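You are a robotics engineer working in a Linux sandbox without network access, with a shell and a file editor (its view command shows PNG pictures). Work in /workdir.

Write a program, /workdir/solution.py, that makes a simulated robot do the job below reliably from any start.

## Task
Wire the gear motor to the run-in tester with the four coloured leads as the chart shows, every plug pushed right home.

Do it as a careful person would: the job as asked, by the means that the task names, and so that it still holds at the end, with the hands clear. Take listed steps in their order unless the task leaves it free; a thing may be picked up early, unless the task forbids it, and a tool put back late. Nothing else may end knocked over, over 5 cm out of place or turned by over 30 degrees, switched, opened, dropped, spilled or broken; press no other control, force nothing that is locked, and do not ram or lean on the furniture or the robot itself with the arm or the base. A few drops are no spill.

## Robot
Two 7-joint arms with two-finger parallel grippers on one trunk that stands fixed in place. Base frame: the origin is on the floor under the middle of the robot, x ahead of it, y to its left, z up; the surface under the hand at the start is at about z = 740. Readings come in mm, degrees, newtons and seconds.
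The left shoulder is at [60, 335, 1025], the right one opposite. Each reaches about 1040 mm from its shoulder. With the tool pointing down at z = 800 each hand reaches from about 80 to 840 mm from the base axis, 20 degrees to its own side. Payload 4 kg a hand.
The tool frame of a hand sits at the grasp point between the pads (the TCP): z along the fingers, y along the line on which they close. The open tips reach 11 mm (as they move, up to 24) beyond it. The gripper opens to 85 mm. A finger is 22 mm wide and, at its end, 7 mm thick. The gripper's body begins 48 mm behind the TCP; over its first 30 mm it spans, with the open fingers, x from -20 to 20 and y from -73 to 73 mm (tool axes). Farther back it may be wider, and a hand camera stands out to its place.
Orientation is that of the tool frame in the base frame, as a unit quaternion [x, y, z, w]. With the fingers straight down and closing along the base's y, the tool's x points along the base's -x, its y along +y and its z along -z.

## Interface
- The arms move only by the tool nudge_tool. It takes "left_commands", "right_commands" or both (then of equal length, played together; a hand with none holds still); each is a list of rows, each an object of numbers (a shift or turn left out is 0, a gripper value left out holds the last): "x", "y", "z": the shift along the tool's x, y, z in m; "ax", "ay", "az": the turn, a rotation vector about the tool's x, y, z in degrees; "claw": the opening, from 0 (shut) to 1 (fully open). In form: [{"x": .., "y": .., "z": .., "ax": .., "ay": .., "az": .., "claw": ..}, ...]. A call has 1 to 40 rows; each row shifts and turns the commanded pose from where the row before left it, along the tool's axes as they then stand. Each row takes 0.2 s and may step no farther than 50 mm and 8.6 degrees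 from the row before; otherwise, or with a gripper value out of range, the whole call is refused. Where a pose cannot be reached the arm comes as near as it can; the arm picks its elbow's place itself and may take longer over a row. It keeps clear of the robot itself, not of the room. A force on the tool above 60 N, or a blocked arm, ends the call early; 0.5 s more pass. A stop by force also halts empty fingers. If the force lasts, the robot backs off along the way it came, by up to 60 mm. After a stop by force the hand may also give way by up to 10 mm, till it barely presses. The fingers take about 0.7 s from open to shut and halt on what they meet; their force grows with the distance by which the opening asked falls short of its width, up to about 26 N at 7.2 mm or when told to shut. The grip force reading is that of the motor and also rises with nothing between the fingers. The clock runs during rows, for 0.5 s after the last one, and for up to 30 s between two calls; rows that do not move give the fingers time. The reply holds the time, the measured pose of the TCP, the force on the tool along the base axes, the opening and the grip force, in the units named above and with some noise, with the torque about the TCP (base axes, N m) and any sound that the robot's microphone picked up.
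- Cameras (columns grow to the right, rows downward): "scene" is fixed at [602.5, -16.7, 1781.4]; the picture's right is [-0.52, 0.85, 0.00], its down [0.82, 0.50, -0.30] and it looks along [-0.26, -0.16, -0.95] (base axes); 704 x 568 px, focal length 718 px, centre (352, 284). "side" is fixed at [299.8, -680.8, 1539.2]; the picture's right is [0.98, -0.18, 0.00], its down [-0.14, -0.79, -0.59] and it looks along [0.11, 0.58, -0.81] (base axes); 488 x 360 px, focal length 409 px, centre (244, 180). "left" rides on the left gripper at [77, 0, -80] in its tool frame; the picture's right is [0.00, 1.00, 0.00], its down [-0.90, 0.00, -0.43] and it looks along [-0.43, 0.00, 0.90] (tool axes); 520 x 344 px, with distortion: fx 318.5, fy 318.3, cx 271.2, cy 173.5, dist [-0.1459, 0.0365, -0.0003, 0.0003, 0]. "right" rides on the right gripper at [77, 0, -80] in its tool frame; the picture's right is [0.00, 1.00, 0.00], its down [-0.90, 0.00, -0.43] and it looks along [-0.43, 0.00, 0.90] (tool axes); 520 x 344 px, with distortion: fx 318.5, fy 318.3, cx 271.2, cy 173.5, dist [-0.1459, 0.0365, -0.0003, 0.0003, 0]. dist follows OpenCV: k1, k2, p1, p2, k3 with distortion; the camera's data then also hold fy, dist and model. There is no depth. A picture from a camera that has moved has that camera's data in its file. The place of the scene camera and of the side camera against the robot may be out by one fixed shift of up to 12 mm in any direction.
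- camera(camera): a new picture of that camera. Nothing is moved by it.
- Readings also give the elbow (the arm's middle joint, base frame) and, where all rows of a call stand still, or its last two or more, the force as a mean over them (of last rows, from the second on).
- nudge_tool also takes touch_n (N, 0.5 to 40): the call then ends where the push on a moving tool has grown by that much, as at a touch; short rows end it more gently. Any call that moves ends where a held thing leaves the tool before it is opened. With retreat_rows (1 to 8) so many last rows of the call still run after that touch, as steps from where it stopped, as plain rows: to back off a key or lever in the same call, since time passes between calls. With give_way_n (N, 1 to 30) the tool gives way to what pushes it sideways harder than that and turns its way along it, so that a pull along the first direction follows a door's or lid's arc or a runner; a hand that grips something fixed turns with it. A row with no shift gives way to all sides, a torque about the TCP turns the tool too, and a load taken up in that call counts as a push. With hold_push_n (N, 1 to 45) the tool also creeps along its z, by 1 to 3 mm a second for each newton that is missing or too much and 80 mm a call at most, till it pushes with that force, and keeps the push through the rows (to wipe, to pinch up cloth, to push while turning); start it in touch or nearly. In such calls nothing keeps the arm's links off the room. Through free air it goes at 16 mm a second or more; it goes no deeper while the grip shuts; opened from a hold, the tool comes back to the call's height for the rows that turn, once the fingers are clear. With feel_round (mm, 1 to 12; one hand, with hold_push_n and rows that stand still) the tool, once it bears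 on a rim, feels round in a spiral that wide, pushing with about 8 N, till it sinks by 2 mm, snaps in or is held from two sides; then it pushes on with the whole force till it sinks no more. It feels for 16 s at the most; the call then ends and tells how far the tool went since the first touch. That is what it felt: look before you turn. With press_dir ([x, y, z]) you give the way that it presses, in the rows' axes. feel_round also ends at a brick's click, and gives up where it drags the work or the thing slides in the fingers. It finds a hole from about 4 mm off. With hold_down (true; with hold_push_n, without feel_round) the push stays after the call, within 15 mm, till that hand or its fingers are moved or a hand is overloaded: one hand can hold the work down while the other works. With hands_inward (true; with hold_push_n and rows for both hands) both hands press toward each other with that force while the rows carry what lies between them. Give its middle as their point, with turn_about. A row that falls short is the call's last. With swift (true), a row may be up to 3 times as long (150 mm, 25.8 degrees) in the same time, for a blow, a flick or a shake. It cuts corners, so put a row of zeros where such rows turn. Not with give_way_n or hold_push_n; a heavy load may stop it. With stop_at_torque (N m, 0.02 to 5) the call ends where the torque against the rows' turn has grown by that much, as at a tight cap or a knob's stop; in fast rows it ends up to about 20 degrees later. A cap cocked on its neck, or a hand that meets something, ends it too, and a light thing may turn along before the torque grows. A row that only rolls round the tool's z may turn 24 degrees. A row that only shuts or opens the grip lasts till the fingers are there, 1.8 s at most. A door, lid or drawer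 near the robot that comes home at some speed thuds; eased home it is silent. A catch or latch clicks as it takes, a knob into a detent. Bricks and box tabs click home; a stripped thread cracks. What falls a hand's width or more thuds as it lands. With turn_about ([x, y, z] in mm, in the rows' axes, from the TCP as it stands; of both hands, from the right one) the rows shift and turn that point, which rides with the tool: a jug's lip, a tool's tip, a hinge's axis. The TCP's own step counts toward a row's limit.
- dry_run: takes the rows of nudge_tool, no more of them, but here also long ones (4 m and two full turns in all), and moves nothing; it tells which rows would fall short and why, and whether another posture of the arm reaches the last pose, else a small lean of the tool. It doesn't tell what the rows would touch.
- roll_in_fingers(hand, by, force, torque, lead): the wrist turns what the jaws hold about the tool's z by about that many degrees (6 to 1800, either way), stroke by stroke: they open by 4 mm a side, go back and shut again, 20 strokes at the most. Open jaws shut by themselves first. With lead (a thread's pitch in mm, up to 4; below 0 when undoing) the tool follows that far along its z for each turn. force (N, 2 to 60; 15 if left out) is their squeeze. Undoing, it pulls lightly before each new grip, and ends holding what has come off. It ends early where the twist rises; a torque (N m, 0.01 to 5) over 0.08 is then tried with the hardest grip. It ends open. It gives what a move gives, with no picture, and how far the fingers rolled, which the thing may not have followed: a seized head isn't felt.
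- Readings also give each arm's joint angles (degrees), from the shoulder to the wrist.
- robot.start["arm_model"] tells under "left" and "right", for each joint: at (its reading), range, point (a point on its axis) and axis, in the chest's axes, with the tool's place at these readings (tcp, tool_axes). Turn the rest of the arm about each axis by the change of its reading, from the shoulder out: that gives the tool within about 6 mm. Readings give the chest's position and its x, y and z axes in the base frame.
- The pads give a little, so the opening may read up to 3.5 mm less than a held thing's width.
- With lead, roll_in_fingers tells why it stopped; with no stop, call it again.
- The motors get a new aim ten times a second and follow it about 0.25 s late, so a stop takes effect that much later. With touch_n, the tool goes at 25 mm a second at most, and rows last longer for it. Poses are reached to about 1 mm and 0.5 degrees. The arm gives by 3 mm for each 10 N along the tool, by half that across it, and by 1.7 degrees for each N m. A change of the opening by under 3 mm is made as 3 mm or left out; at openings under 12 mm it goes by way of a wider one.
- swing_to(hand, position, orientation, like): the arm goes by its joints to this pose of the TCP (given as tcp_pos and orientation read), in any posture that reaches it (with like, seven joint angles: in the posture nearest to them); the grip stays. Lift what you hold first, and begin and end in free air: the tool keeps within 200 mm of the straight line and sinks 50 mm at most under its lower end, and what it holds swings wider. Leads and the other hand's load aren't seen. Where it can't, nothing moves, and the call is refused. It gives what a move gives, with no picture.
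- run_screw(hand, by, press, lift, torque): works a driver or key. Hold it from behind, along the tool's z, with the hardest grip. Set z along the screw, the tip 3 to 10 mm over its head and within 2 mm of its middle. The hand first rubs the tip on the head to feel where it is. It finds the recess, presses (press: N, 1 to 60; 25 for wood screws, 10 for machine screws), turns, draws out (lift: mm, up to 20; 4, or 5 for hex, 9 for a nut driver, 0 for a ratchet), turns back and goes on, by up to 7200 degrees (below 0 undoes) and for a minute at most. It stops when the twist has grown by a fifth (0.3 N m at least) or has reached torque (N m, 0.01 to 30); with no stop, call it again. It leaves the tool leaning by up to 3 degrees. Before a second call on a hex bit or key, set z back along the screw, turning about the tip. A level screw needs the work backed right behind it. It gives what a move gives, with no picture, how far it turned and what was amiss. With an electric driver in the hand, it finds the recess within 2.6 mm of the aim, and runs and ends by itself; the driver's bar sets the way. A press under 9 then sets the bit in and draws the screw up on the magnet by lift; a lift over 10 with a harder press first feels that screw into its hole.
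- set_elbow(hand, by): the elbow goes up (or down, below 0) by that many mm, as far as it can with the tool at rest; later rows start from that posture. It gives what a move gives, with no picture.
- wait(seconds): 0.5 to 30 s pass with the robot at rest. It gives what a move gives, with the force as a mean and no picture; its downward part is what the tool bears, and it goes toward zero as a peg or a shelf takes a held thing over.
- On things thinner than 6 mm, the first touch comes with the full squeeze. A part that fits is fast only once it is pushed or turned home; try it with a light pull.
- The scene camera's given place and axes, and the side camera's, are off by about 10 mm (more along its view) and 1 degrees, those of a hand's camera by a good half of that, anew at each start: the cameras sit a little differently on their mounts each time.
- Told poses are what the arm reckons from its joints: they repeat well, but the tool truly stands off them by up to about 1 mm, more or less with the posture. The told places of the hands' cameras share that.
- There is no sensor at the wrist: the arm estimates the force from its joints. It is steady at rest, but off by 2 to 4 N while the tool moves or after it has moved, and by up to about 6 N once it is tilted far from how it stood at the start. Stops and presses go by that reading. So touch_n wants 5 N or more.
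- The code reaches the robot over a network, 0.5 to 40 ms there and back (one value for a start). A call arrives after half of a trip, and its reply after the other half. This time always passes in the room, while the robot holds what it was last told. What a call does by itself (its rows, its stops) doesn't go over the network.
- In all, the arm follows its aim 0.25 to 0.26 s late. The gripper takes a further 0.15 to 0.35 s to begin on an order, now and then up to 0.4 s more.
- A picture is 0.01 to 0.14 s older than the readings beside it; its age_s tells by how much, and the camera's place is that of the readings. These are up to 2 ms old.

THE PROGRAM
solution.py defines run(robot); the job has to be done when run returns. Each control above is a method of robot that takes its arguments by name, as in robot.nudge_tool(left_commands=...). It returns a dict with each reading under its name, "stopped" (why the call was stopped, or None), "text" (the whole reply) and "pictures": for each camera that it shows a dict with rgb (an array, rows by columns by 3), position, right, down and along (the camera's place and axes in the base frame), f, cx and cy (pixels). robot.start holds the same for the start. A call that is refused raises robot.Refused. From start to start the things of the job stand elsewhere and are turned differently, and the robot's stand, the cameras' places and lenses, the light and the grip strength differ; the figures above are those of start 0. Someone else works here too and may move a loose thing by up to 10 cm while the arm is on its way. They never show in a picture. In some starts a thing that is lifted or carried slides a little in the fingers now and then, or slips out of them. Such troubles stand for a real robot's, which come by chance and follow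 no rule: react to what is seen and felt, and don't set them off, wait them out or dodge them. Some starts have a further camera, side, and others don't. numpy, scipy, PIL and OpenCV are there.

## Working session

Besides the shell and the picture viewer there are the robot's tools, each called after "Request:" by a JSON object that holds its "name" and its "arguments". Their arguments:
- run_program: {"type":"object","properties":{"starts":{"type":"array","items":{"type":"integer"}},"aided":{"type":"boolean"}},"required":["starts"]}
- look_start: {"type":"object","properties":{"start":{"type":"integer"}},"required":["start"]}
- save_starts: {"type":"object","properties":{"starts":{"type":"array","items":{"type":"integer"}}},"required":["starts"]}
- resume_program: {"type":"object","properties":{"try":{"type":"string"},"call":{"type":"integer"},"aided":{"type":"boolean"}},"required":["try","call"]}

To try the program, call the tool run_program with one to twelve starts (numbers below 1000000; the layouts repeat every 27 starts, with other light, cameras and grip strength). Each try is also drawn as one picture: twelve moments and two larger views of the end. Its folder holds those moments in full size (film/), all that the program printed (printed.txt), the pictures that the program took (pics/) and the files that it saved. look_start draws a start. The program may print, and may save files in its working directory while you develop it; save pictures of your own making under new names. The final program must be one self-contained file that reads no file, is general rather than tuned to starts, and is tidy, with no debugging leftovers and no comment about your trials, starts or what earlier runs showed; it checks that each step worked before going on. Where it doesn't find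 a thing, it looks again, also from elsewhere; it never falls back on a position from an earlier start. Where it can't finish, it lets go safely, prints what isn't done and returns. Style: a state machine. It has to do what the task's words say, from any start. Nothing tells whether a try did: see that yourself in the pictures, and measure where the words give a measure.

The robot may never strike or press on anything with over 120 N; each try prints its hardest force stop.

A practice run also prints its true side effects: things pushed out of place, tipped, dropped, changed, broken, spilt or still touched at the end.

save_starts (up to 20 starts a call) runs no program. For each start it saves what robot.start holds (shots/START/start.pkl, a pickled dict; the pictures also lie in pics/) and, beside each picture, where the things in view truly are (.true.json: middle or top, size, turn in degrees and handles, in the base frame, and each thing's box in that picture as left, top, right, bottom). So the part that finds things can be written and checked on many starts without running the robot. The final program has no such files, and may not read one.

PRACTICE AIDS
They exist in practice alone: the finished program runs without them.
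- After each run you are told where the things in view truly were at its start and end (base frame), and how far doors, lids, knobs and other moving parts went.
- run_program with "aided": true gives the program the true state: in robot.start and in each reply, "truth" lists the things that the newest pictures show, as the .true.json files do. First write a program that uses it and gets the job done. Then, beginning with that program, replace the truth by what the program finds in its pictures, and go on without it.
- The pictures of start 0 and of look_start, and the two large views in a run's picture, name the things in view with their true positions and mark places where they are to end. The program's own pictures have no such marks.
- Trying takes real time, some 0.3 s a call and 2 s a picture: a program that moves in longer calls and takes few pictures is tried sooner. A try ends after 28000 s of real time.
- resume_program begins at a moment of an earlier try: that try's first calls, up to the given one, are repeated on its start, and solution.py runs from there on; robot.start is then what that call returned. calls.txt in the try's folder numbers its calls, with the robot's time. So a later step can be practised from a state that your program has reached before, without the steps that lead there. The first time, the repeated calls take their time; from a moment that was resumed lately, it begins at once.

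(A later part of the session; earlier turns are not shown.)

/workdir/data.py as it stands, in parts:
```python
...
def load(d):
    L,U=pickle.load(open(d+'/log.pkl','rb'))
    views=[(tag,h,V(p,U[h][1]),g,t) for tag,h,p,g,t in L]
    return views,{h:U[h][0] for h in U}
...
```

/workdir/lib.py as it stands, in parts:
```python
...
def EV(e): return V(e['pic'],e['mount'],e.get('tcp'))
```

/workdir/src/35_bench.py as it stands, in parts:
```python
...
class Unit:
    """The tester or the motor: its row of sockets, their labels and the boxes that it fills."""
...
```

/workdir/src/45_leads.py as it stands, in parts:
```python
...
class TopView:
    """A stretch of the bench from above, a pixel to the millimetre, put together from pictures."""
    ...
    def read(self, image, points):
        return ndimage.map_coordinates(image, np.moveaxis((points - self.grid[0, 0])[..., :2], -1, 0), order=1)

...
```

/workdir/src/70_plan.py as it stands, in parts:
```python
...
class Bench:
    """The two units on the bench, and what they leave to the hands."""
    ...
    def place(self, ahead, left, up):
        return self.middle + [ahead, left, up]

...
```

```bash
cd /workdir && cat src/45_leads.py src/35_bench.py src/40_colour.py; cat dbg.py rs.py mk.sh exp4.py pics.py t_far.py
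```

```text
# ---------------------------------------------------------------- leads on the bench

@dataclass
class Plug:
    """A plug that lies on the bench; the azimuth is the way its pin points."""
    middle: np.ndarray
    azimuth: float
    fit: float = 1.0

    def at(self, along, across=0.0):
        return self.middle + np.multiply.outer(along, heading(self.azimuth)) + np.multiply.outer(across, heading(self.azimuth + 90))

    def turned(self, yaw):
        """The plug once jaws that are turned against it have shut on it."""
        return Plug(self.at(GRIP_ALONG + 0.06 * abs(yaw)) - heading(self.azimuth + yaw) * GRIP_ALONG, self.azimuth + yaw)

    def outline(self):
        return self.at(*patch(BODY_REAR, BODY_FRONT, -7, 7))

    def covers(self, points, rear, front, half_width):
        """Which points lie in a rectangle about the plug's axis."""
        along, across = ((points - self.middle) @ heading(self.azimuth + turn) for turn in (0, 90))
        return (along > rear) & (along < front) & (np.abs(across) < half_width)


@dataclass
class Lead:
    colour: str
    plugs: list
    cable: np.ndarray

    def line(self):
        """The middle line from the front of one plug's body to the front of the other's."""
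        along = np.arange(BODY_FRONT, -PLUG_HALF, -1)
        return np.vstack([self.plugs[0].at(along), self.cable] + [plug.at(along[::-1]) for plug in self.plugs[1:]])


def patch(rear, front, right, left):
    along, across = np.meshgrid(np.linspace(rear, front, int((front - rear) / 1.5) + 2),
                                np.linspace(right, left, int((left - right) / 1.5) + 2))
    return np.array([along.ravel(), across.ravel()])


PLUG_PARTS = {'body': patch(BODY_REAR + 0.5, BODY_FRONT - 0.5, -6, 6),
              'boot': patch(-PLUG_HALF, BODY_REAR - 1, -2, 2),
              'pin': patch(BODY_FRONT + 4, PLUG_HALF - 1, -1, 1),
              'around': np.hstack([patch(BODY_REAR, BODY_FRONT + 6, 9, 11), patch(BODY_REAR, BODY_FRONT + 6, -11, -9),
                                   patch(BODY_FRONT + 2, BODY_FRONT + 7, -8, 8),
                                   patch(-PLUG_HALF, BODY_REAR - 4, 6, 9), patch(-PLUG_HALF, BODY_REAR - 4, -9, -6)])}


class TopView:
    """A stretch of the bench from above, a pixel to the millimetre, put together from pictures."""

    def __init__(self, shots, units, low, high, z):
        self.grid = level_grid(low, high, z, 1.0)
        before_units = level_grid(units[0].foot - [200, 800, 0], units[0].foot + [0, 500, 0], z, 4.0)
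        total, weights = 0.0, 0.0
        for view, opening in shots:
            usable = open_area(view, opening, units)
            image, bare = tints_against_bench(view, usable, before_units)
            usable *= hull_of_large_parts(bare)
            nearness = (200 / np.linalg.norm(self.grid - view.position, axis=-1)) ** 10
            weight = view.sample(self.grid, cv2.blur(usable, (3, 3))) ** 8 * view.sees(self.grid) * nearness
            total, weights = total + view.sample(self.grid, image) * weight[..., None], weights + weight
        self.bench = weights > 1e-9
        self.tints = total / (weights[..., None] + 1e-10)
        self.maps = colour_maps(self.tints)
        self.smooth = {name: cv2.GaussianBlur(image, (0, 0), 1.0) for name, image in self.maps.items()}

    def read(self, image, points):
        return ndimage.map_coordinates(image, np.moveaxis((points - self.grid[0, 0])[..., :2], -1, 0), order=1)

    def cell(self, point):
        return tuple(np.clip(np.round(point - self.grid[0, 0])[:2].astype(int), 0, np.array(self.bench.shape) - 1))

    def likeness(self, plug, hue):
        body, boot, around = (self.share(plug, part, hue) for part in ('body', 'boot', 'around'))
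        return (body - around + 0.25 * boot + 0.5 * self.share(plug, 'pin', 'pin')) / 1.75

    def share(self, plug, part, hue):
        return self.read(self.smooth[hue], plug.at(*PLUG_PARTS[part])).mean(-1)

    def shade(self, plug):
        """Black or grey, as told by the boot, which glares less than the body; None if that is hidden."""
        boot = plug.at(*PLUG_PARTS['boot'])
        if self.read(self.bench, boot).mean() < 0.7:
            return None
        return 'black' if np.median(self.read(self.tints[..., 0], boot)) < -0.5 else 'grey'

    def plugs(self, colour):
        """The plugs of a colour, best fit first."""
        hue = 'cool' if colour in ('black', 'grey') else colour
        spots, count = ndimage.label(cv2.blur(self.maps[hue], (9, 9)) > 0.85)
        found = []
        for spot, area in enumerate(ndimage.sum(spots > 0, spots, range(1, count + 1)), 1):
            if area > 1500:
                continue
            seeds = self.grid[::2, ::2][spots[::2, ::2] == spot]
            if not len(seeds):
                continue
            scores = np.array([self.likeness(Plug(seeds[:, None], azimuth), hue) for azimuth in range(0, 360, 12)])
            turn, seed = np.unravel_index(scores.argmax(), scores.shape)
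            guess = Plug(seeds[seed], 12.0 * turn)
            fit = minimize(lambda p: -self.likeness(Plug(guess.middle + [p[0], p[1], 0], guess.azimuth + 3 * p[2]), hue),
                           np.zeros(3), method='Nelder-Mead',
                           options={'initial_simplex': np.r_[np.zeros((1, 3)), 2 * np.eye(3)], 'xatol': 0.05, 'fatol': 1e-4})
            plug = Plug(guess.middle + [fit.x[0], fit.x[1], 0], guess.azimuth + 3 * fit.x[2], -fit.fun)
            if plug.fit > 0.5 and self.share(plug, 'pin', 'pin') > 0.15 and (hue != 'cool' or self.shade(plug) == colour):
                found.append(plug)
        found.sort(key=lambda plug: -plug.fit)
        return [plug for k, plug in enumerate(found)
                if all(np.linalg.norm(plug.middle - better.middle) > 12 for better in found[:k])]

    def trace(self, colour, start, end):
        """The middle line of a cable between two points, in steps of a millimetre."""
        cost = (0.03 + (1 - self.smooth[colour]) ** 2).ravel()
        cells = np.arange(cost.size).reshape(self.bench.shape)
        links = [(cells[:, :-1], cells[:, 1:], 1.0), (cells[:-1], cells[1:], 1.0),
                 (cells[:-1, :-1], cells[1:, 1:], 1.41), (cells[:-1, 1:], cells[1:, :-1], 1.41)]
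        first, second, length = (np.concatenate([np.broadcast_to(link[k], link[0].shape).ravel() for link in links]) for k in range(3))
        graph = coo_matrix(((cost[first] + cost[second]) * length, (first, second)), (cost.size,) * 2)
        before = dijkstra(graph, directed=False, indices=cells[self.cell(end)], return_predecessors=True)[1]
        path = [cells[self.cell(start)]]
        while before[path[-1]] >= 0:
            path.append(before[path[-1]])
        line = ndimage.gaussian_filter1d(self.grid.reshape(-1, 3)[path], 2.5, axis=0, mode='nearest')
        run = np.r_[0, np.cumsum(np.linalg.norm(np.diff(line, axis=0), axis=1))]
        return np.stack([np.interp(np.arange(run[-1] + 1), run, axis) for axis in line.T], -1)

    def lead(self, colour):
        """The lead of a colour with those of its plugs that show; None if neither does."""
        plugs = self.plugs(colour)[:2]
        if not plugs:
            return None
        return Lead(colour, plugs, self.trace(colour, plugs[0].at(-PLUG_HALF), plugs[-1].at(-PLUG_HALF)))

    def clutter(self, plug):
        """Points of the cables and of the plug bodies that lie near a plug."""
        taken = (np.max([self.maps[hue] for hue in ('brown', 'green', 'cool')], 0) > 0.6).astype(np.uint8)
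        taken[plug.covers(self.grid, -60, PLUG_HALF + 3, PLUG_RADIUS + 2)] = 0
        cables, bodies = (cv2.morphologyEx(taken, cv2.MORPH_OPEN, cv2.getStructuringElement(cv2.MORPH_ELLIPSE, (size, size)))
                          for size in (3, 12))
        return self.grid[cables > 0], self.grid[bodies > 0]

    def burden(self, lead, other):
        """How much of another lead lies across this one and would have to slide off it."""
        gaps = cKDTree(lead.line()).query(other.line())[0]
        crossings, count = ndimage.label(gaps < 2.0)
        own, others = (np.median(self.tints_at(each.cable), 0) for each in (lead, other))
        burden = 0
        for crossing in range(1, count + 1):
            steps = np.flatnonzero(crossings == crossing)
            seen = self.tints_at(other.line()[steps]).mean(0)
            if np.linalg.norm(seen - others) < np.linalg.norm(seen - own):
                burden += min(steps[-1], len(gaps) - steps[0])
        return burden

    def tints_at(self, points):
        return np.stack([self.read(self.tints[..., k], points) for k in range(3)], -1) * [1, 2, 3]


# ---------------------------------------------------------------- the two units

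class Unit:
    """The tester or the motor: its row of sockets, their labels and the boxes that it fills."""

    def __init__(self, kind, sockets, labels):
        self.sockets, self.labels = sockets, labels
        self.middle = sockets.mean(0)
        left = unit(sockets[0] - sockets[-1])
        self.axes = np.array([np.cross(left, UP), left, UP]).T
        self.foot = self.middle - UP * PANEL_HEIGHT[kind]
        self.boxes = np.array(UNIT_BOXES[kind], float).reshape(-1, 3, 2)

    def distance(self, points):
        """How far each point is from the unit."""
        local = ((np.asarray(points) - self.foot) @ self.axes)[..., None, :]
        outside = np.maximum(np.maximum(self.boxes[..., 0] - local, local - self.boxes[..., 1]), 0)
        return np.linalg.norm(outside, axis=-1).min(-1)

    def corners(self):
        return [self.foot + np.array(list(itertools.product(*box))) @ self.axes.T for box in self.boxes]


def finger_outlines(opening):
    """Corners of two solids, in the tool's frame, that enclose the fingers."""
    half, tip = opening / 2, FINGER_TIP - 13 * (opening / FULL_OPENING) ** 2
    sections = (tip, half - 1, half + 9), (tip - 38, half - 2, half + 14), (tip - 60, half - 25, min(half + 40, 75))
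    corners = [(x, y, z) for x in (-12, 12) for z, inner, outer in sections for y in (inner, outer)]
    return [np.array(corners) * [1, side, 1] for side in (1, -1)]


def open_area(view, opening, units):
    """The pixels that show neither a finger nor a unit."""
    mask = np.ones(view.rgb.shape[:2], np.float32)
    for corners in [view.from_tool(outline) for outline in finger_outlines(opening)] + \
                   [corners for each in units for corners in each.corners()]:
        shares = np.linspace(0, 1, 9)[:, None, None, None]
        points = (corners[:, None] * shares + corners * (1 - shares)).reshape(-1, 3)
        points = points[(points - view.position) @ view.axes[:, 2] > 15]
        if len(points):
            cv2.fillConvexPoly(mask, cv2.convexHull(np.clip(view.project(points), -3000, 3000).round().astype(np.int32)), 0)
    return mask


# ---------------------------------------------------------------- colours

def tints(log_rgb):
    """Lightness, red against green, and blue against yellow."""
    red, green, blue = np.moveaxis(log_rgb, -1, 0)
    return np.stack([(red + green + blue) / 3, red - green, blue - (red + green) / 2], -1)


def tints_against_bench(view, usable, on_bench):
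    """Each pixel's tints less those of the bare bench around it, and where the bench is bare."""
    image = tints(np.log(cv2.GaussianBlur(view.rgb, (0, 0), 0.6) + 10))
    seen = view.sees(on_bench) & (view.sample(on_bench, usable) > 0.5)
    usual = np.median(view.sample(on_bench, image)[seen] if seen.any() else image[usable > 0], 0)
    bench = np.broadcast_to(usual, image.shape)
    for limits in ([0.45, 0.07, 0.09], [0.2, 0.05, 0.05]):
        bare = (np.all(np.abs(cv2.blur(image - bench, (3, 3))) < limits, -1) * usable).astype(np.float32)
        weight = cv2.GaussianBlur(bare, (0, 0), 12)[..., None]
        bench = (cv2.GaussianBlur(image * bare[..., None], (0, 0), 12) + 0.01 * usual) / (weight + 0.01)
    return image - bench, bare


def hull_of_large_parts(mask):
    parts, count = ndimage.label(cv2.erode(mask, np.ones((3, 3), np.uint8)))
    large = np.flatnonzero(np.bincount(parts.ravel())[1:] > 0.015 * mask.size) + 1
    hull = np.zeros_like(mask)
    if len(large):
        cv2.fillConvexPoly(hull, cv2.convexHull(np.argwhere(np.isin(parts, large))[:, ::-1].astype(np.int32)), 1)
    return hull


def ramp(values, low, high):
    return np.clip((values - low) / (high - low), 0, 1)


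def colour_maps(image):
    """How much each pixel of tints against the bench looks like each lead, and like a gilt pin."""
    light, red, blue = np.moveaxis(image, -1, 0)
    green = ramp(-red - 1.5 * np.maximum(blue, 0), 0.12, 0.32)
    cool = ramp(blue, 0.03, 0.095)
    return {'green': green,
            'brown': ramp(red + 0.25 * blue, 0.04, 0.16),
            'black': ramp(-light, 0.35, 0.7) * ramp(blue, -0.03, 0.03) * (1 - green),
            'grey': cool * ramp(ndimage.minimum_filter(light, 3), -0.65, -0.4),
            'cool': cool,
            'pin': ramp(-blue - 1.5 * np.abs(red), 0.03, 0.16)}




# ---- development hooks
import pickle, io
np.set_printoptions(precision=1, suppress=True, linewidth=200)
_LOG = []; _TXT = []; _CUR = {'state': ''}
def say(*a):
    _TXT.append(' '.join(str(x) for x in a))
_move = Rig.move
def _mv(self, goals, *a, **k):
    ok = _move(self, goals, *a, **k)
    for h, g in goals.items():
        p, R = self.measured(h); e = np.linalg.norm(p - g.point); ea = angle_between(R, g.axes)
        say('  mv', h.name[0], self.reply['time'], g.point.round(1), round(g.azimuth), round(g.tilt), 'err %.1f %.1f' % (e, ea), 'q', self.reading(h, 'joint angles').round().astype(int).tolist(), 'F', self.reading(h, 'contact_force'), 'g', self.reading(h, 'finger_gap'), (self.reply['stopped'] or '')[:130].replace('the force on the tool changed by as much as was asked; the commanded pose now lies on the row', 'touch'), '' if ok else '!!!', self.reply.get('sound') or self.reply.get('heard') or '')
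    return ok
Rig.move = _mv
def _look(self, hand):
    r = self.robot.camera(camera=hand.name); p = dict(r['pictures'][hand.name])
    _LOG.append(dict(state=_CUR['state'], hand=hand.name, pic=p, tcp=self.reading(hand, 'tcp_pos'), mount=hand.mount.copy(), opening=hand.opening, time=self.reply['time'], truth=r.get('truth'), grip=hand.grip and (hand.grip.tip.copy(), hand.grip.pitch)))
    say('  pic', len(_LOG) - 1, hand.name[0])
    return View(p, _LOG[-1]['tcp'], hand.mount)
Rig.look = _look
def _wrap(cls, name, show):
    f = getattr(cls, name) if not isinstance(cls, dict) else cls[name]
    def g(*a, **k):
        r = f(*a, **k); say(' ', name, show(r, *a)); return r
    if isinstance(cls, dict): cls[name] = g
    else: setattr(cls, name, g)
_wrap(globals(), 'measure_grip', lambda r, *a: r and (r.tip, round(r.pitch, 1)))
_wrap(globals(), 'calibrate', lambda r, s, *a: (len(s), r[0].mean(0), r[1], round(r[2], 2)))
_wrap(globals(), 'bare_panel', lambda r, *a: round(r, 2)); _wrap(globals(), 'bare_pin', lambda r, *a: round(r, 3)); _wrap(globals(), 'read_wiring', lambda r, *a: r)
_wrap(Rig, 'feel_round', lambda r, s, h: (s.reply['time'], h.pose, s.reply['stopped'], [l for l in s.reply['text'].split(chr(10)) if not l.startswith(('left', 'right', 'chest', 'time'))]))
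_wrap(Hand, 'depth_in', lambda r, *a: round(r, 1))
_wrap(TopView, 'clutter', lambda r, s, p: (p.middle, round(p.azimuth), round(p.fit, 2), 'cables', int(p.covers(r[0], -19, 4, 23).sum()), 'bodies', int(p.covers(r[1], -22, 5, 22).sum())))
_wrap(Rig, 'swing', lambda r, s, h, *a: (h.name, s.reply['time'], s.reading(h, 'joint angles').round().tolist()))
_wrap(Rig, 'set_jaws', lambda r, s, hs, o: (o, [float(s.reading(h, 'finger_gap')) for h in hs], s.reply['stopped'] or ''))
_wrap(Job, 'choose', lambda r, s: (r.__name__, s.colour, s.first.name, s.near.middle, s.far and s.far.middle, {c: len(l.plugs) for c, l in s.leads.items()}))
class _Spy:
    def __init__(s, r): s._r = r
    def __getattr__(s, n): return getattr(s._r, n)
    def dry_run(s, **k):
        r = s._r.dry_run(**k)
        if 'fall short' in r['text']: say('  DRY', r['text'][:260])
        return r
_ms = measure_socket
def measure_socket(v, p):
    r = _ms(v, p)
    if _CUR['state'] != 'find_units': say('  socket', None if r is None else r - p)
    return r
def _snap(job):
    return dict(hands=[dict(mount=h.mount, unit=h.unit and (('tester', 'motor')[h is job.right], h.unit.sockets), grip=h.grip and (h.grip.tip.copy(), h.grip.pitch), opening=h.opening) for h in job.hands], wired=dict(job.wired), wiring=job.wiring, time=job.rig.reply['time'],
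                leads={c: ([(p.middle, p.azimuth) for p in l.plugs], l.cable) for c, l in job.leads.items()}, colour=job.colour, first=job.first and job.hands.index(job.first), near=job.near and (job.near.middle, job.near.azimuth), far=job.far and (job.far.middle, job.far.azimuth))
def _restore(job, s):
    for h, d in zip(job.hands, s['hands']):
        h.mount, h.opening = d['mount'], d['opening']; h.unit = d['unit'] and Unit(*d['unit'], None); h.grip = d['grip'] and Grip(*d['grip'])
    job.bench = Bench(job.left.unit, job.right.unit); job.wired, job.wiring = dict.fromkeys(s['wired'], True), s['wiring']
    job.leads = {c: Lead(c, [Plug(*p) for p in P], cab) for c, (P, cab) in s['leads'].items()}; job.colour = s['colour']
    if s.get('near'): job.first, job.near, job.far = job.hands[s['first']], Plug(*s['near']), s['far'] and Plug(*s['far'])
RESUME = None
PATIENCE = 8
def run(robot):
    job = Job(_Spy(robot)); state = job.turn_wrists; snaps = []; trail = []
    if RESUME:
        import base64
        s = pickle.loads(base64.b64decode(RESUME)); _restore(job, s); state = getattr(job, s['state'])
    try:
        while state:
            _CUR['state'] = state.__name__; snaps.append(dict(_snap(job), state=state.__name__))
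            say('STATE', len(snaps) - 1, state.__name__, job.rig.reply['time'], job.colour)
            if state.__name__ not in ('turn_wrists', 'find_units', 'read_chart', 'survey', 'choose', 'carry', 'find_holes', 'push_home', 'take_second', 'inspect', 'inspect_all', 'finish', 'report', 'g', 'take_first', 'regroup'): trail.append(state.__name__ + ':' + str(job.colour))
            try:
                state = state()
            except (Trouble, robot.Refused) as trouble:
                say('TROUBLE', trouble); trail.append('[%.0fs]' % job.rig.reply['time'])
                state = job.recover(state, trouble if isinstance(trouble, Trouble) else Trouble(str(trouble)))
    finally:
        print(' '.join(trail), '| wired', len(job.wired), 't', job.rig.reply['time'])
        open('trace.txt', 'w').write('\n'.join(_TXT) + '\n')
        pickle.dump((_LOG, snaps), open('log.pkl', 'wb'))
# rs.py try snap_index [state] [extra files]: build solution.py to resume at a snapshot
import sys,pickle,base64,subprocess
d,k=sys.argv[1],int(sys.argv[2]); rest=sys.argv[3:]
s=dict(pickle.load(open(d+'/log.pkl','rb'))[1][k])
if rest and not rest[0].endswith('.py'): s['state']=rest.pop(0)
open('/workdir/tmp/resume.py','w').write('\nRESUME = %r\n'%base64.b64encode(pickle.dumps(s)).decode())
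subprocess.run(['/workdir/mk.sh','/workdir/tmp/resume.py']+rest)
calls=[l.split() for l in open(d+'/calls.txt') if l[0].isdigit()]
print(s['state'],'call',[c for c in calls if c[3] not in ('camera','dry_run') and float(c[1])<=s['time']+0.06][-1])
#!/bin/bash
# mk.sh [extra files]: development build
cd /workdir; cat src/*.py dbg.py "$@" > solution.py; python -c "import ast;ast.parse(open('solution.py').read())" && python -m pyflakes solution.py 2>/dev/null | head
def show(self, tag):
    r = self.rig.robot.camera(camera='scene')
    print(tag, self.first.pose.point.round(), [(t.get('corners') or (t['centre'], t['tilt'])) for t in r['truth'] if t['name'].startswith(self.colour)].__str__().replace('.0', ''))
def draw_out(self):
    hand, second = self.first, self.partner(self.first)
    self.far = self.bench.free_spot(second, hand.side * np.array([-60, -30, 0]), clutter_of(self.others(self.colour)))
    foot = self.far.middle - UP * PLUG_RADIUS - [0, hand.side * 30, 0]; print(foot)
    self.rig.go({hand: self.bench.above(hand.pose)}, step=25); show(self, 'above')
    for k, (ahead, aside, up, outward, tilt) in enumerate(HANGING_PATH):
        self.rig.go({hand: Pose(foot + [ahead, hand.side * aside, up], hand.facing(outward), tilt)}, step=25, pause=2); show(self, k)
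        if k == 1:
            for _ in range(4): self.rig.wait(0.5); show(self, 'w')
Job.draw_out = draw_out
# pics.py cols scale dir:idx ... -> tmp/a.png
import sys,pickle,cv2,numpy as np,glob
cols,sc=int(sys.argv[1]),float(sys.argv[2]); ims=[]; C={}
for a in sys.argv[3:]:
    d,ks=a.split(':'); d=glob.glob('/workdir/runs/'+d.replace('_','_start'))[0]
    L=C.setdefault(d,pickle.load(open(d+'/log.pkl','rb'))[0])
    for k in ks.split(','):
        im=cv2.resize(L[int(k)]['pic']['rgb'][::-1,::-1,::-1].copy(),(int(520*sc),int(344*sc)),interpolation=cv2.INTER_AREA)
        cv2.putText(im,a.split(':')[0]+':'+k,(4,im.shape[0]-5),0,0.45,(0,0,255),1); ims.append(im)
while len(ims)%cols: ims.append(ims[0]*0)
cv2.imwrite('/workdir/tmp/a.png',np.vstack([np.hstack(ims[i:i+cols]) for i in range(0,len(ims),cols)]))
exec(open('/workdir/lib.py').read())
for d in sys.argv[1:]:
    L,S=pickle.load(open(d+'/log.pkl','rb')); mid=np.mean([h['unit'][1].mean(0) for h in S[-1]['hands']],0); print(d,mid.round())
    for i,s in enumerate(S[:-1]):
        if s['state']=='take_second' and S[i-1]['state']=='draw_out':
            E=[(k,e) for k,e in enumerate(L) if s['time']<=e['time']<=S[i+1]['time'] and e['state']=='take_second']
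            if not E or not E[0][1]['truth']: continue
            k,e=E[0]; P=[(t['centre'],t['yaw'],t['tilt']) for t in e['truth'] if t['name']==s['colour']+' test plug']
            print('  snap',i,'t',s['time'],s['colour'],'first',s['first'],'pics',[k for k,e in E],'aim',s['far'][0][:2].round(),P,'->',S[i+1]['state'])
```

```bash
cd /workdir && cat src/20_view.py src/50_grip.py src/55_seating.py; ls runs | tail -30; ls runs/024_start56; cat t_truth.py; cat lib.py
```

```text
# ---------------------------------------------------------------- pictures

class View:
    """A hand camera's picture together with the model of that camera."""

    def __init__(self, picture, tool_point, mount):
        self.rgb = picture['rgb'].astype(np.float32)
        self.focal = np.array([picture['f'], picture.get('fy', picture['f'])], float)
        self.centre = np.array([picture['cx'], picture['cy']], float) - 0.5
        self.dist = np.array(picture.get('dist', np.zeros(5)), float)
        axes = np.array([picture['right'], picture['down'], picture['along']], float).T
        self.told_position = np.array(picture['position'], float)
        self.told_axes = Rotation.from_matrix(axes).as_matrix()
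        self.tool_point, self.tool_axes = tool_point, self.told_axes @ CAMERA_AXES_IN_TOOL.T
        self.remount(mount)

    def remount(self, mount):
        """Correct the told camera pose by a shift and a turn in its own axes."""
        self.position = self.told_position + self.told_axes @ mount[:3]
        self.axes = self.told_axes @ Rotation.from_rotvec(mount[3:], degrees=True).as_matrix()

    def from_tool(self, points):
        return self.tool_point + np.asarray(points, float) @ self.tool_axes.T

    def to_tool(self, points):
        return (np.asarray(points, float) - self.tool_point) @ self.tool_axes

    def project(self, points):
        q = (np.asarray(points, float) - self.position) @ self.axes
        depth = np.maximum(q[..., 2], 1e-3)
        x, y = q[..., 0] / depth, q[..., 1] / depth
        k1, k2, p1, p2, k3 = self.dist
        r2 = np.minimum(x * x + y * y, 2.0)
        gain = 1 + r2 * (k1 + r2 * (k2 + r2 * k3))
        u = x * gain + 2 * p1 * x * y + p2 * (r2 + 2 * x * x)
        v = y * gain + p1 * (r2 + 2 * y * y) + 2 * p2 * x * y
        return np.stack([u, v], -1) * self.focal + self.centre

    def rays(self, pixels):
        pixels = np.asarray(pixels, float)
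        bent = ((pixels - self.centre) / self.focal).reshape(-1, 1, 2)
        flat = cv2.undistortPointsIter(bent, np.eye(3), self.dist, None, None, (3, 30, 1e-9)).reshape(pixels.shape)
        return unit(np.concatenate([flat, np.ones_like(flat[..., :1])], -1) @ self.axes.T)

    def on_level(self, pixels, z):
        rays = self.rays(pixels)
        return self.position + rays * (z - self.position[2]) / np.minimum(rays[..., 2:], -1e-3)

    def sees(self, points, margin=1):
        pixels = self.project(points)
        size = np.array(self.rgb.shape[1::-1])
        return np.all((pixels >= margin) & (pixels <= size - 1 - margin), -1)

    def sample(self, points, image=None):
        """The picture's values at a two-dimensional array of points."""
        pixels = np.clip(self.project(points), -1e4, 1e4).astype(np.float32)
        return cv2.remap(self.rgb if image is None else image, pixels, None, cv2.INTER_LINEAR,
                         borderMode=cv2.BORDER_REPLICATE)


# ---------------------------------------------------------------- a plug in the fingers

@dataclass
class Grip:
    """Where a held plug's pin is, in the tool's frame: the middle of its round tip and the way it points."""
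    tip: np.ndarray
    pitch: float

    @property
    def axis(self):
        return np.array([np.cos(np.radians(self.pitch)), 0, np.sin(np.radians(self.pitch))])

    @property
    def upright_tilt(self):
        """The tool's tilt at which the pin points straight down."""
        return self.pitch - 90

    def at(self, along, above=0.0):
        """A point on the plug, counted from its middle."""
        return self.tip + self.axis * (along - PIN_TIP) + np.cross([0, 1, 0], self.axis) * above

    def moved(self, slide, turn):
        pivot = self.at(*GRIP_CENTRE)
        swung = Rotation.from_euler('y', -turn, degrees=True).apply(self.tip + self.axis * slide - pivot)
        return Grip(pivot + swung, self.pitch + turn)

    def landed(self, depth):
        """The grip that looks the same to the camera, given that the pin met the panel at this supposed depth."""
        ray = unit(self.tip - CAMERA_IN_TOOL)
        return Grip(self.tip - ray * np.clip(depth / (ray @ self.axis), -7, 7), self.pitch)

    def is_firm(self):
        """Whether enough of the body is between the pads and the pin stands clear of them."""
        offset = NOMINAL_GRIP.at(*GRIP_CENTRE) - self.at(*GRIP_CENTRE)
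        return abs(self.pitch - PICK_TILT) < 18 and abs(offset @ self.axis) < 7 and np.linalg.norm(offset) < 9


def lowest_corner(tilt):
    return np.array([-FINGER_HALF_WIDTH * np.sign(tilt), 0, FINGER_TIP])


NOMINAL_GRIP = Grip(lowest_corner(PICK_TILT) - Grip(np.zeros(3), PICK_TILT).at(GRIP_ALONG, LOW_GRIP - PLUG_RADIUS), PICK_TILT)


def gilt_image(view):
    """How much yellower than white each pixel is."""
    grey = view.rgb.mean(-1)
    bright = view.rgb[(grey > np.percentile(grey, 75)) & (view.rgb.max(-1) < 252)]
    white = np.median(bright, 0) if len(bright) > 100 else np.full(3, 255.0)
    red, green, blue = np.moveaxis(view.rgb / white, -1, 0)
    return (np.minimum(red, green) - blue - 0.6 * np.maximum(np.abs(red - 1.1 * green) - 0.15 * green, 0)).astype(np.float32)


def see_pin(view, grip):
    """The pixels where the pin comes out from behind the body and where it ends; None if it doesn't show."""
    step = 0.2
    along, across = np.arange(-12, 48, step), np.arange(-7, 7, step)
    points = view.from_tool(grip.at(0) + along[:, None, None] * grip.axis + across[:, None] * [0, 1, 0])
    strip = cv2.GaussianBlur(view.sample(points, gilt_image(view)), (0, 0), 1.5)
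    core = ndimage.uniform_filter1d(strip, int(3 / step), axis=1)
    sides = np.maximum(*(ndimage.shift(core, (0, way * 4.5 / step), order=0, mode='nearest') for way in (1, -1)))
    ridge = ndimage.uniform_filter1d(core - sides, int(8 / step), axis=0)
    row, column = np.unravel_index(ridge.argmax(), ridge.shape)
    if ridge[row, column] < 0.04:
        return None
    profile = core[:, column]
    parts = ndimage.label(profile > 0.5 * np.median(profile[max(row - 15, 0):row + 15]))[0]
    rows = np.flatnonzero(parts == parts[row])
    if not parts[row] or not 6 < len(rows) * step < 22:
        return None
    ends = []
    for end, part in ((rows[0], rows[:len(rows) // 2]), (rows[-1], rows[len(rows) // 2:])):
        section = strip[part].mean(0) * (np.abs(across - across[column]) < 3.5)
        inside = np.flatnonzero(section > 0.4 * section.max())
        ends.append(view.project(points[end, inside].mean(0)))
    return np.array(ends)


def measure_grip(view, expected):
    """The grip that explains the pin in a picture by a slide and a turn in the fingers; None without a pin."""
    seen = see_pin(view, expected)
    if seen is None:
        return None

    def changed(p):
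        grip = expected.moved(p[0], p[1])
        return Grip(grip.tip + [0, p[2], 0], grip.pitch)

    def misfit(p, stiffness):
        grip = changed(p)
        ray = unit(grip.tip - view.to_tool(view.position))
        rim = grip.tip + PIN_RADIUS * unit(grip.axis - ray * (ray @ grip.axis))
        errors = view.project(view.from_tool([grip.at(*BODY_EDGE), rim])) - seen
        return np.r_[errors[:, 1], errors[1, 0], stiffness * p[1]]

    turned, unturned = (least_squares(misfit, np.zeros(3), args=(stiffness,)).x for stiffness in (0.02, 2.0))
    return changed(turned if abs(turned[1]) > 5 else unturned)


# ---------------------------------------------------------------- a plug in its socket

def upright_patch(view, socket, ahead, half_width, low, high):
    """Points of an upright rectangle that faces the camera from over a socket."""
    toward = unit((view.position - socket) * [1, 1, 0])
    across, up = np.meshgrid(np.arange(-half_width, half_width + 0.1, 0.5), np.arange(low, high + 0.1, 0.5))
    return socket + toward * ahead + across[..., None] * np.cross(UP, toward) + up[..., None] * UP


def bare_panel(view, socket):
    """How much of the panel shows where the body of a plug would hide it."""
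    image = tints(np.log(cv2.GaussianBlur(view.rgb, (0, 0), 0.6) + 10))
    panel = np.median(view.sample(upright_patch(view, socket, 13, 9, 0, 0), image), (0, 1))
    body = view.sample(upright_patch(view, socket, PLUG_RADIUS, 4.5, 8, 14), image)
    return np.all(np.abs(body - panel) < [0.2, 0.08, 0.08], -1).mean()


def bare_pin(view, socket):
    """How much a gilt pin stands out between a socket and the body of its plug."""
    strip = view.sample(upright_patch(view, socket, 0, 5, 1, 8), gilt_image(view))
    return (strip[:, 8:13].mean(1) - strip[:, [0, -1]].max(1)).max()


def is_home(view, socket):
    """Whether a plug stands in a socket with none of its pin showing, as seen from low down."""
    return bare_panel(view, socket) < 0.1 and bare_pin(view, socket) < 0.06


013_start30
013_start32
013_start35
013_start41
013_start42
013_start43
013_start45
013_start47
014_start7
015_start7
016_start7
017_start7
018_start7
019_start16
019_start3
019_start7
019_start8
020_start7
021_start7
022_start7
023_start7
024_start55
024_start56
024_start58
024_start59
024_start60
024_start68
024_start69
024_start74
025_start56
calls.txt
film
film.png
log.pkl
pics
printed.txt
solution.py
trace.txt
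exec(open('/workdir/lib.py').read())
np.set_printoptions(precision=1)
for d in sys.argv[1:]:
    L,S=pickle.load(open(d+'/log.pkl','rb')); print(d)
    for k,e in enumerate(L):
        if e['state']!='find_holes' or not e['truth']: continue
        v=EV(e); g0=Grip(*e['grip']); g=measure_grip(v,g0)
        if not g: print(k,'none'); continue
        mid=v.from_tool(g.at(0))
        P=[t for t in e['truth'] if t['name'].endswith('plug')]; t=min(P,key=lambda t:np.linalg.norm(np.array(t['centre'])-mid))
        tm=v.to_tool(np.array(t['centre']))
        az=azimuth_of(np.cross(UP,v.tool_axes[:,1]),180); o=heading(az); s=heading(az+90)
        err=mid-np.array(t['centre'])
        print(k,e['hand'][0],t['name'][:5],'prior',g0.tip,'est',g.tip,round(g.pitch,1),'mid true',tm,'err out/side/up',np.array([err@o,err@s,err[2]]),'tilt',t['tilt'],'az',round(az))
import glob,pickle,time,sys,json
for _f in sorted(glob.glob('/workdir/src/*.py')): exec(compile(open(_f).read(),_f,'exec'))
np.set_printoptions(precision=2,suppress=True,linewidth=170)

def V(p,mount,tcp=None):
    v=View(p,tcp,mount)
    if tcp is None: v.tool_point=v.told_position-v.tool_axes@CAMERA_IN_TOOL
    return v
def EV(e): return V(e['pic'],e['mount'],e.get('tcp'))
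```

```bash
cd /workdir && python - <<'E'
import cv2,glob,numpy as np
ims=[]
for s in (0,2,4,5,7,11):
    f=sorted(glob.glob(f'shots/{s}/**/*scene*.png',recursive=True)+glob.glob(f'shots/{s}/*scene*.png'))
    print(s,f[:2])
E
ls shots/2 shots/2/* | head -20; cat shots/2/*scene*.true.json 2>/dev/null | head -c 2500; ls runs/024_start56/film
```

```text
0 ['shots/0/pics/000_scene.png']
2 ['shots/2/pics/000_scene.png']
4 ['shots/4/pics/000_scene.png']
5 ['shots/5/pics/000_scene.png']
7 ['shots/7/pics/000_scene.png']
11 ['shots/11/pics/000_scene.png']
shots/2/start.pkl

shots/2:
pics
start.pkl

shots/2/pics:
000_left.json
000_left.png
000_left.true.json
000_right.json
000_right.png
000_right.true.json
000_scene.json
000_scene.png
000_scene.true.json
000_side.json
000_side.png
000_side.true.json
00_0s.png
01_35s.png
02_68s.png
03_92s.png
04_116s.png
05_167s.png
06_212s.png
07_296s.png
08_367s.png
09_457s.png
10_631s.png
11_669s.png
```

```bash
cd /workdir && for s in 69 74; do echo == $s; cat runs/024_start$s/printed.txt | head; grep -n "STATE\|TROUBLE" runs/024_start$s/trace.txt | awk '{printf "%s:%s:%s:%s ",$1,$3,$4,$5} END{print ""}' | cut -c1-1500; done
```

```text
== 69
Trouble: the grey plug does not go home
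All four leads are wired as the chart shows.
[215s] | wired 4 t 447.4
1:STATE:turn_wrists:0.0:None 6:STATE:find_units:23.1:None 45:STATE:read_chart:71.4:None 51:STATE:survey:79.6:None 65:STATE:g:87.8:None 69:STATE:take_first:93.5:black 80:STATE:take_second:104.3:black 92:STATE:carry:119.2:black 97:STATE:find_holes:124.9:black 113:STATE:push_home:137.2:black 125:STATE:inspect:147.4:black 132:STATE:survey:147.4:black 146:STATE:g:161.6:black 150:STATE:take_first:165.2:grey 161:STATE:take_second:175.6:grey 173:STATE:carry:190.1:grey 178:STATE:find_holes:196.2:grey 193:STATE:push_home:206.6:grey 202:TROUBLE:grey:plug:does 203:STATE:regroup:214.6:grey 214:STATE:take_second:233.3:grey 226:STATE:carry:243.6:grey 231:STATE:find_holes:249.4:grey 247:STATE:push_home:261.8:grey 259:STATE:inspect:272.1:grey 266:STATE:survey:272.1:grey 281:STATE:g:286.3:grey 285:STATE:take_first:289.3:brown 296:STATE:take_second:300.1:brown 308:STATE:carry:313.8:brown 313:STATE:find_holes:319.8:brown 329:STATE:push_home:332.7:brown 341:STATE:inspect:343.2:brown 348:STATE:survey:343.2:brown 361:STATE:g:352.4:brown 365:STATE:take_first:355.0:green 376:STATE:take_second:365.7:green 388:STATE:carry:378.7:green 393:STATE:find_holes:384.7:green 409:STATE:push_home:397.2:green 421:STATE:inspect:407.4:green 428:STATE:survey:407.4:green 435:STATE:inspect_all:417.8:green 458:STATE:finish:424.7:None 473:STATE:report:447.4:None 
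== 74
All four leads are wired as the chart shows.
draw_out:green take_again:green | wired 4 t 441.8
1:STATE:turn_wrists:0.0:None 6:STATE:find_units:21.7:None 43:STATE:read_chart:71.0:None 49:STATE:survey:79.2:None 63:STATE:g:86.5:None 67:STATE:take_first:90.3:black 78:STATE:take_second:101.1:black 90:STATE:carry:114.5:black 95:STATE:find_holes:120.1:black 111:STATE:push_home:132.5:black 123:STATE:inspect:142.4:black 130:STATE:survey:142.4:black 144:STATE:g:156.9:black 148:STATE:take_first:163.0:green 159:STATE:draw_out:174.4:green 166:STATE:take_second:191.2:green 181:STATE:carry:207.6:green 186:STATE:find_holes:214.3:green 203:STATE:push_home:233.1:green 215:STATE:inspect:243.5:green 220:STATE:take_again:243.5:green 229:STATE:push_home:257.7:green 241:STATE:inspect:268.4:green 248:STATE:survey:268.4:green 263:STATE:g:282.4:green 267:STATE:take_first:287.5:grey 278:STATE:take_second:298.6:grey 290:STATE:carry:312.3:grey 295:STATE:find_holes:317.9:grey 311:STATE:push_home:330.8:grey 323:STATE:inspect:341.1:grey 330:STATE:survey:341.1:grey 344:STATE:g:354.2:grey 348:STATE:take_first:356.8:brown 359:STATE:take_second:368.2:brown 371:STATE:carry:382.2:brown 376:STATE:find_holes:387.9:brown 392:STATE:push_home:400.7:brown 404:STATE:inspect:410.6:brown 411:STATE:survey:410.6:brown 417:STATE:inspect_all:417.7:brown 440:STATE:finish:424.9:None 454:STATE:report:441.8:None 
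```

```bash
cd /workdir && sed -n 178,247p runs/024_start69/trace.txt | cut -c1-190 | sed 's/q \[[^]]*\]//'; echo; sed -n 186,248p runs/024_start74/trace.txt | cut -c1-330 | sed 's/q \[[^]]*\]//'
```

```text
STATE 16 find_holes 196.2 grey
  pic 37 l
  measure_grip (array([12.2, -0.3, 47.3]), np.float64(55.1))
  socket [0.  0.3 0. ]
  mv l 197.6 [462.   55.9 863.1] 180 -35 err 0.2 0.5  F [-0.3 -0.1  0. ] g 14.0   
  mv l 201.3 [462.   56.  848.1] 180 -35 err 1.3 0.2  F [-2.8  0.1  4. ] g 14.0   
  depth_in 8.8
  depth_in 8.8
  pic 38 r
  measure_grip (array([ 8.9,  0.6, 50.2]), np.float64(60.1))
  socket [0.1 0.  0. ]
  mv r 202.9 [ 474.  -206.6  922.7] 180 -30 err 0.9 0.2  F [-0.4 -1.4 -1.8] g 14.0   
  mv r 206.6 [ 474.  -206.6  907.7] 180 -30 err 2.5 0.4  F [-1.6 -1.5  3.8] g 14.0   
  depth_in 8.0
  depth_in 8.0
STATE 17 push_home 206.6 grey
  depth_in 8.8
  mv l 209.3 [462.   55.7 832.6] 180 -35 err 9.5 0.9  F [-9.2  3.4 22.5] g 14.0   snap
  depth_in 15.8
  mv l 210.4 [461.5  55.8 850.6] 180 -36 err 8.4 0.4  F [-4.2  0.2  5.9] g 14.0   
  depth_in 8.0
  mv r 213.1 [ 475.5 -206.7  892.2] 180 -30 err 13.6 1.9  F [-9.9 -3.9 32.6] g 14.0  !!! 
  depth_in 11.4
  mv r 214.6 [ 474.2 -205.7  918.2] 180 -32 err 12.4 1.2  F [-4.5 -1.7  6.7] g 14.0  !!! 
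TROUBLE the grey plug does not go home
STATE 18 regroup 214.6 grey
  mv l 217.9 [461.7  56.  877.2] 180 -35 err 2.5 0.1  F [-0.6 -0.8 -2.2] g 14.0   pop
  mv r 219.6 [ 474.6 -206.2  940.8] 180 -31 err 4.3 0.8  F [-0.1 -1.1 -1. ] g 14.0   
  mv l 221.5 [375.3  55.9 980.3] 180 -5 err 0.3 0.5  F [ 0.9 -0.1 -0.6] g 14.0   
  mv r 221.5 [ 375.3 -206.9  980.3] 180 -5 err 1.0 0.3  F [ 0.4 -0.6 -0.6] g 14.0   
  mv l 224.0 [375.1  24.7 850.3] 110 -10 err 1.2 0.4  F [0.3 0.9 0. ] g 14.0   
  mv r 227.1 [ 285.3 -356.5  980.3] 270 30 err 1.1 0.2  F [-1.3 -1.2 -1.5] g 14.0   
  mv r 229.2 [ 285.3 -356.5  793.6] 270 55 err 0.2 0.1  F [ 0.3 -0.5 -2.5] g 14.0   
  mv r 231.1 [ 285.3 -356.5  768.6] 270 55 err 0.3 0.2  F [ 0.2  0.5 -2. ] g 14.0   
  set_jaws (24.0, [24.2], '')
  mv r 233.3 [ 285.  -356.4  793.7] 270 55 err 0.2 0.2  F [-0.3  0.8 -3.3] g 24.2   
STATE 19 take_second 233.3 grey
  mv l 234.6 [375.3  89.7 850.3] 110 -10 err 1.4 0.4  F [-0.3 -0.6  0.2] g 14.0   
  mv r 236.1 [ 285.3 -310.6  960.3] 270 30 err 0.5 0.5  F [-0.3 -1.2 -0.5] g 26.9   
  mv r 237.6 [ 285.3 -310.6  825.7] 270 30 err 1.1 0.2  F [-1.3 -0.9 -0.6] g 26.9   
  pic 39 r
  clutter (array([ 284.4, -376.9,  747.3]), 274, np.float64(0.85), 'cables', 0, 'bodies', 0)
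  mv r 239.3 [ 283.3 -358.1  787.1] 274 55 err 0.7 0.2  F [-0.8 -0.3 -2.9] g 26.9   
  mv r 241.2 [ 283.3 -358.1  765.1] 274 55 err 0.7 0.5  F [-1.1 -0.3 -2.3] g 26.9   
  set_jaws (0, [14.0], '')
  mv r 243.6 [ 283.3 -358.1  815.1] 274 55 err 0.5 0.2  F [-1.1 -0.3 -3.6] g 14.0   
  pic 40 r
  measure_grip (array([12. , -0.8, 47.3]), np.float64(55.1))
STATE 20 carry 243.6 grey
  mv l 247.5 [374.   55.3 970.3] 180 -10 err 0.6 0.3  F [-0.1  0.8 -0.6] g 14.0   
  mv r 247.5 [ 386.3 -206.   970.3] 180 -10 err 1.1 0.2  F [ 0.2 -0.5 -1.6] g 14.0   
  mv l 249.4 [462.   55.7 883.1] 180 -35 err 0.6 0.3  F [-0.9 -1.2 -1. ] g 14.0   
  mv r 249.4 [ 474.1 -205.2  940.5] 180 -35 err 1.6 0.2  F [ 0.  -2.3 -2.1] g 14.0   
STATE 21 find_holes 249.4 grey
  pic 41 l
  measure_grip (array([15.2, -0.2, 46. ]), np.float64(49.5))
  socket [0.4 0.6 0. ]
  mv l 250.9 [461.1  56.2 862.2] 180 -41 err 0.7 0.2  F [-0.4 -0.3  0.6] g 14.0   
  mv l 254.4 [461.1  56.1 847.2] 180 -41 err 1.1 0.1  F [-2.6 -0.1  4.7] g 14.0   
  depth_in 9.0
  depth_in 9.0
  pic 42 r
  measure_grip (array([11.9, -0.1, 47.1]), np.float64(55.2))
  socket [-0.  -0.1  0. ]
  mv r 255.8 [ 474.1 -206.   920.3] 180 -35 err 1.0 0.1  F [-0.4 -2.2 -1.5] g 14.0   
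  mv r 258.8 [ 474.1 -206.   905.3] 180 -35 err 9.3 0.2  F [ 0.5 -1.5 -1.1] g 14.0 stopped in row 12 (right hand): touch's li !!! 
  depth_in 0.7
  feel_round (261.8, Pose(point=array([ 472.3, -205.9,  904.7]), azimuth=np.float64(179.74669766288366), tilt=np.float64(-35.528733443144844)), 'stopped in row 3 (right hand): it sank and be
  depth_in 10.4
STATE 22 push_home 261.8 grey

STATE 17 find_holes 214.3 green
  pic 37 l
  measure_grip (array([10. ,  0.9, 43.6]), np.float64(48.1))
  socket [ 1.3 -0.2  0. ]
  mv l 215.8 [508.4 -32.  856.4] 180 -42 err 0.7 0.5  F [-0.1 -2.   0. ] g 14.1   
  mv l 219.2 [508.4 -32.  841.4] 180 -42 err 8.9 0.2  F [ 0.4 -2.   0.1] g 14.1 stopped in row 14 (left hand): touch's lin !!! 
  depth_in 1.0
  feel_round (225.5, Pose(point=array([512.2, -31.9, 840. ]), azimuth=np.float64(179.8064300442245), tilt=np.float64(-45.02850874527761)), 'stopped in row 3 (left hand): it sank and bears again, or is held from two sides; the commanded pose is now the measured one', ['the left tool went since the first touch: [3.6, 0.2, -10.3]',
  depth_in 10.2
  pic 38 r
  measure_grip (array([11. ,  0.2, 46.2]), np.float64(55.4))
  socket [-0.1  0.1  0. ]
  mv r 227.3 [ 524.6 -331.1  919.7] 180 -35 err 0.3 0.1  F [-0.8  1.6 -1.6] g 14.1   
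  mv r 230.2 [ 524.6 -331.1  904.7] 180 -35 err 8.9 0.5  F [-1.2  3.2 -0.4] g 14.1 stopped in row 12 (right hand): touch's li !!! 
  depth_in 1.0
  feel_round (233.1, Pose(point=array([ 522.7, -330.9,  903.7]), azimuth=np.float64(179.67592529973666), tilt=np.float64(-35.8918515856484)), 'stopped in row 3 (right hand): it sank and bears again, or is held from two sides; the commanded pose is now the measured one', ['the right tool went since the first touch: [-1.4, 0.1, -9
  depth_in 10.6
STATE 18 push_home 233.1 green
  depth_in 10.2
  mv l 235.7 [512.2 -31.9 824.7] 180 -45 err 10.6 0.9  F [-7.2  0.4 18.4] g 14.1  !!! 
  depth_in 14.6
  mv l 237.0 [511.6 -31.9 844.7] 180 -46 err 9.4 0.5  F [-1.3 -2.2  3.4] g 14.1   
  depth_in 10.6
  mv r 239.5 [ 522.7 -330.9  888.8] 180 -36 err 9.6 1.0  F [-4.2  2.4 20.3] g 14.1   snap
  depth_in 15.6
  mv r 240.6 [ 522.6 -330.8  907. ] 180 -37 err 8.4 0.7  F [0.6 2.9 2.5] g 14.1   
  set_jaws (24.0, [24.0, 24.0], '')
  mv l 243.5 [476.8 -32.1 860.3] 180 -45 err 1.0 0.4  F [-1.2 -1.8  0.3] g 24.0   
  mv r 243.5 [ 488.1 -330.9  923.6] 180 -36 err 1.1 0.3  F [ 0.1  0.4 -1.4] g 24.0   
STATE 19 inspect 243.5 green
  pic 39 l
  pic 40 r
  bare_panel 0.0
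  bare_pin 0.062
STATE 20 take_again 243.5 green
  mv l 247.6 [423.8 -31.  970.6] 180 -10 err 1.1 0.2  F [ 0.1 -0.9 -0.3] g 24.0   
  mv r 247.6 [ 436.9 -331.   970.6] 180 -10 err 0.7 0.1  F [ 0.6  1.8 -1.2] g 24.0   
  mv l 249.0 [476.  -31.  869.1] 180 -35 err 1.0 0.1  F [-1.3 -1.1 -0.1] g 24.0   
  mv l 251.5 [511.  -31.  844.1] 180 -35 err 0.4 0.1  F [-1.5 -1.1  1.3] g 24.0   
  set_jaws (0, [14.1], '')
  mv r 254.1 [ 489.1 -330.9  927.3] 180 -35 err 0.4 0.2  F [ 0.6  1.5 -2.3] g 24.0   
  mv r 256.6 [ 524.1 -331.   902.3] 180 -35 err 0.6 0.2  F [-0.5  1.1 -1.5] g 24.0   
  set_jaws (0, [14.1], '')
STATE 21 push_home 257.7 green
  depth_in 13.4
  mv l 260.2 [511.2 -30.9 828.6] 180 -35 err 12.3 1.1  F [-7.   3.9 19.6] g 14.1  !!! snap
  depth_in 15.9
  mv l 261.6 [510.6 -31.8 852.2] 180 -36 err 11.1 0.9  F [-1.2  0.   3.4] g 14.1  !!! 
  depth_in 12.8
  mv r 264.1 [ 524.3 -330.5  886.9] 180 -35 err 13.5 1.5  F [-7.3 -1.4 26.9] g 14.1  !!! 
  depth_in 14.6
  mv r 265.6 [ 525.1 -330.8  912.7] 180 -36 err 12.1 1.0  F [0.8 0.1 2. ] g 14.1  !!! 
  set_jaws (24.0, [24.0, 24.0], '')
  mv l 268.4 [476.  -31.9 866.1] 180 -35 err 0.7 0.3  F [-0.4 -1.5  0.2] g 24.0   
  mv r 268.4 [ 490.8 -331.   925.7] 180 -35 err 1.7 0.5  F [ 1.6  1.5 -0.4] g 24.0   
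STATE 22 inspect 268.4 green
  pic 41 l
  pic 42 r
  bare_panel 0.0
  bare_pin 0.0
  bare_panel 0.0
  bare_pin 0.004
STATE 23 survey 268.4 green
```

```bash
cd /workdir && python - <<'E'
import cv2,numpy as np,json
print(json.dumps(json.load(open('shots/2/pics/000_scene.true.json')))[:1800])
import pickle
exec(open('lib.py').read())
ims=[]
for s in (56,58,59,55):
    L,S=pickle.load(open(f'runs/024_start{s}/log.pkl','rb'))
    E=[e for e in L if e['state']=='survey'][:4]
    sn=S[-1]; U=[Unit(*h['unit'],None) for h in sn['hands']]; b=Bench(*U)
    top=TopView([(EV(e),e['opening']) for e in E],U,b.place(-290,-560,0),b.place(60,560,0),b.z+5)
    img=np.zeros(top.bench.shape+(3,),np.float32)+200
    for c,col in (('brown',(40,80,150)),('green',(0,170,0)),('black',(0,0,0)),('grey',(140,120,120))):
        m=top.maps[c][...,None]; img=img*(1-m)+m*np.array(col)
    img[~top.bench]=255
    ims.append(img[::-1,::-1][:,100:-100].astype(np.uint8))
cv2.imwrite('tmp/a.png',cv2.resize(np.vstack(ims),None,fx=0.8,fy=0.8,interpolation=cv2.INTER_AREA))
E
```

```text
{"time_s": 0.0, "things": [{"name": "brown test lead", "centre": [404.0, -39.0, 743.0], "corners": [[371.0, -284.0, 747.0], [371.0, -284.0, 747.0], [440.0, 205.0, 747.0], [440.0, 205.0, 747.0]], "top_z": 747.0, "box": [259, 168, 355, 392]}, {"name": "brown test plug", "centre": [443.0, 231.0, 747.0], "size": [14.0, 14.0, 56.0], "yaw": 53.0, "tilt": 90, "foot_top_z": [740.0, 754.0], "box": [251, 151, 263, 170]}, {"name": "brown test plug", "centre": [366.0, -310.0, 747.0], "size": [14.0, 14.0, 56.0], "yaw": -98.0, "tilt": 90, "foot_top_z": [740.0, 754.0], "box": [351, 392, 369, 433]}, {"name": "black test lead", "centre": [331.0, -50.0, 743.0], "corners": [[293.0, -295.0, 747.0], [293.0, -295.0, 747.0], [368.0, 194.0, 747.0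], [368.0, 194.0, 747.0]], "top_z": 747.0, "box": [218, 183, 295, 423]}, {"name": "black test plug", "centre": [372.0, 219.0, 747.0], "size": [14.0, 14.0, 56.0], "yaw": 73.0, "tilt": 90, "foot_top_z": [740.0, 754.0], "box": [210, 164, 222, 185]}, {"name": "black test plug", "centre": [289.0, -320.0, 747.0], "size": [14.0, 14.0, 56.0], "yaw": 86.0, "tilt": 90, "foot_top_z": [740.0, 754.0], "box": [290, 422, 308, 466]}, {"name": "grey test lead", "centre": [431.0, 37.0, 743.0], "corners": [[395.0, -208.0, 747.0], [395.0, -208.0, 747.0], [464.0, 282.0, 747.0], [464.0, 282.0, 747.0]], "top_z": 747.0, "box": [256, 142, 346, 343]}, {"name": "grey test plug", "centre": [468.0, 308.0, 747.0], "size": [14.0, 14.0, 56.0], "yaw": 77.0, "tilt": 90, "foot_top_z": [740.0, 754.0], "box": [249, 126, 260, 143]}, {"name": "grey test plug", "centre": [390.0, -234.0, 747.0], "size": [14.0, 14.0, 56.0], "yaw": 76.0, "tilt": 90, "foot_top_z": [740.0, 754.0], "box": [342, 342, 358, 378]}, {"name": "green test lead", "centre": [366.0, -176.0, 743.0], "corners": [[346.0, 69.0,
```

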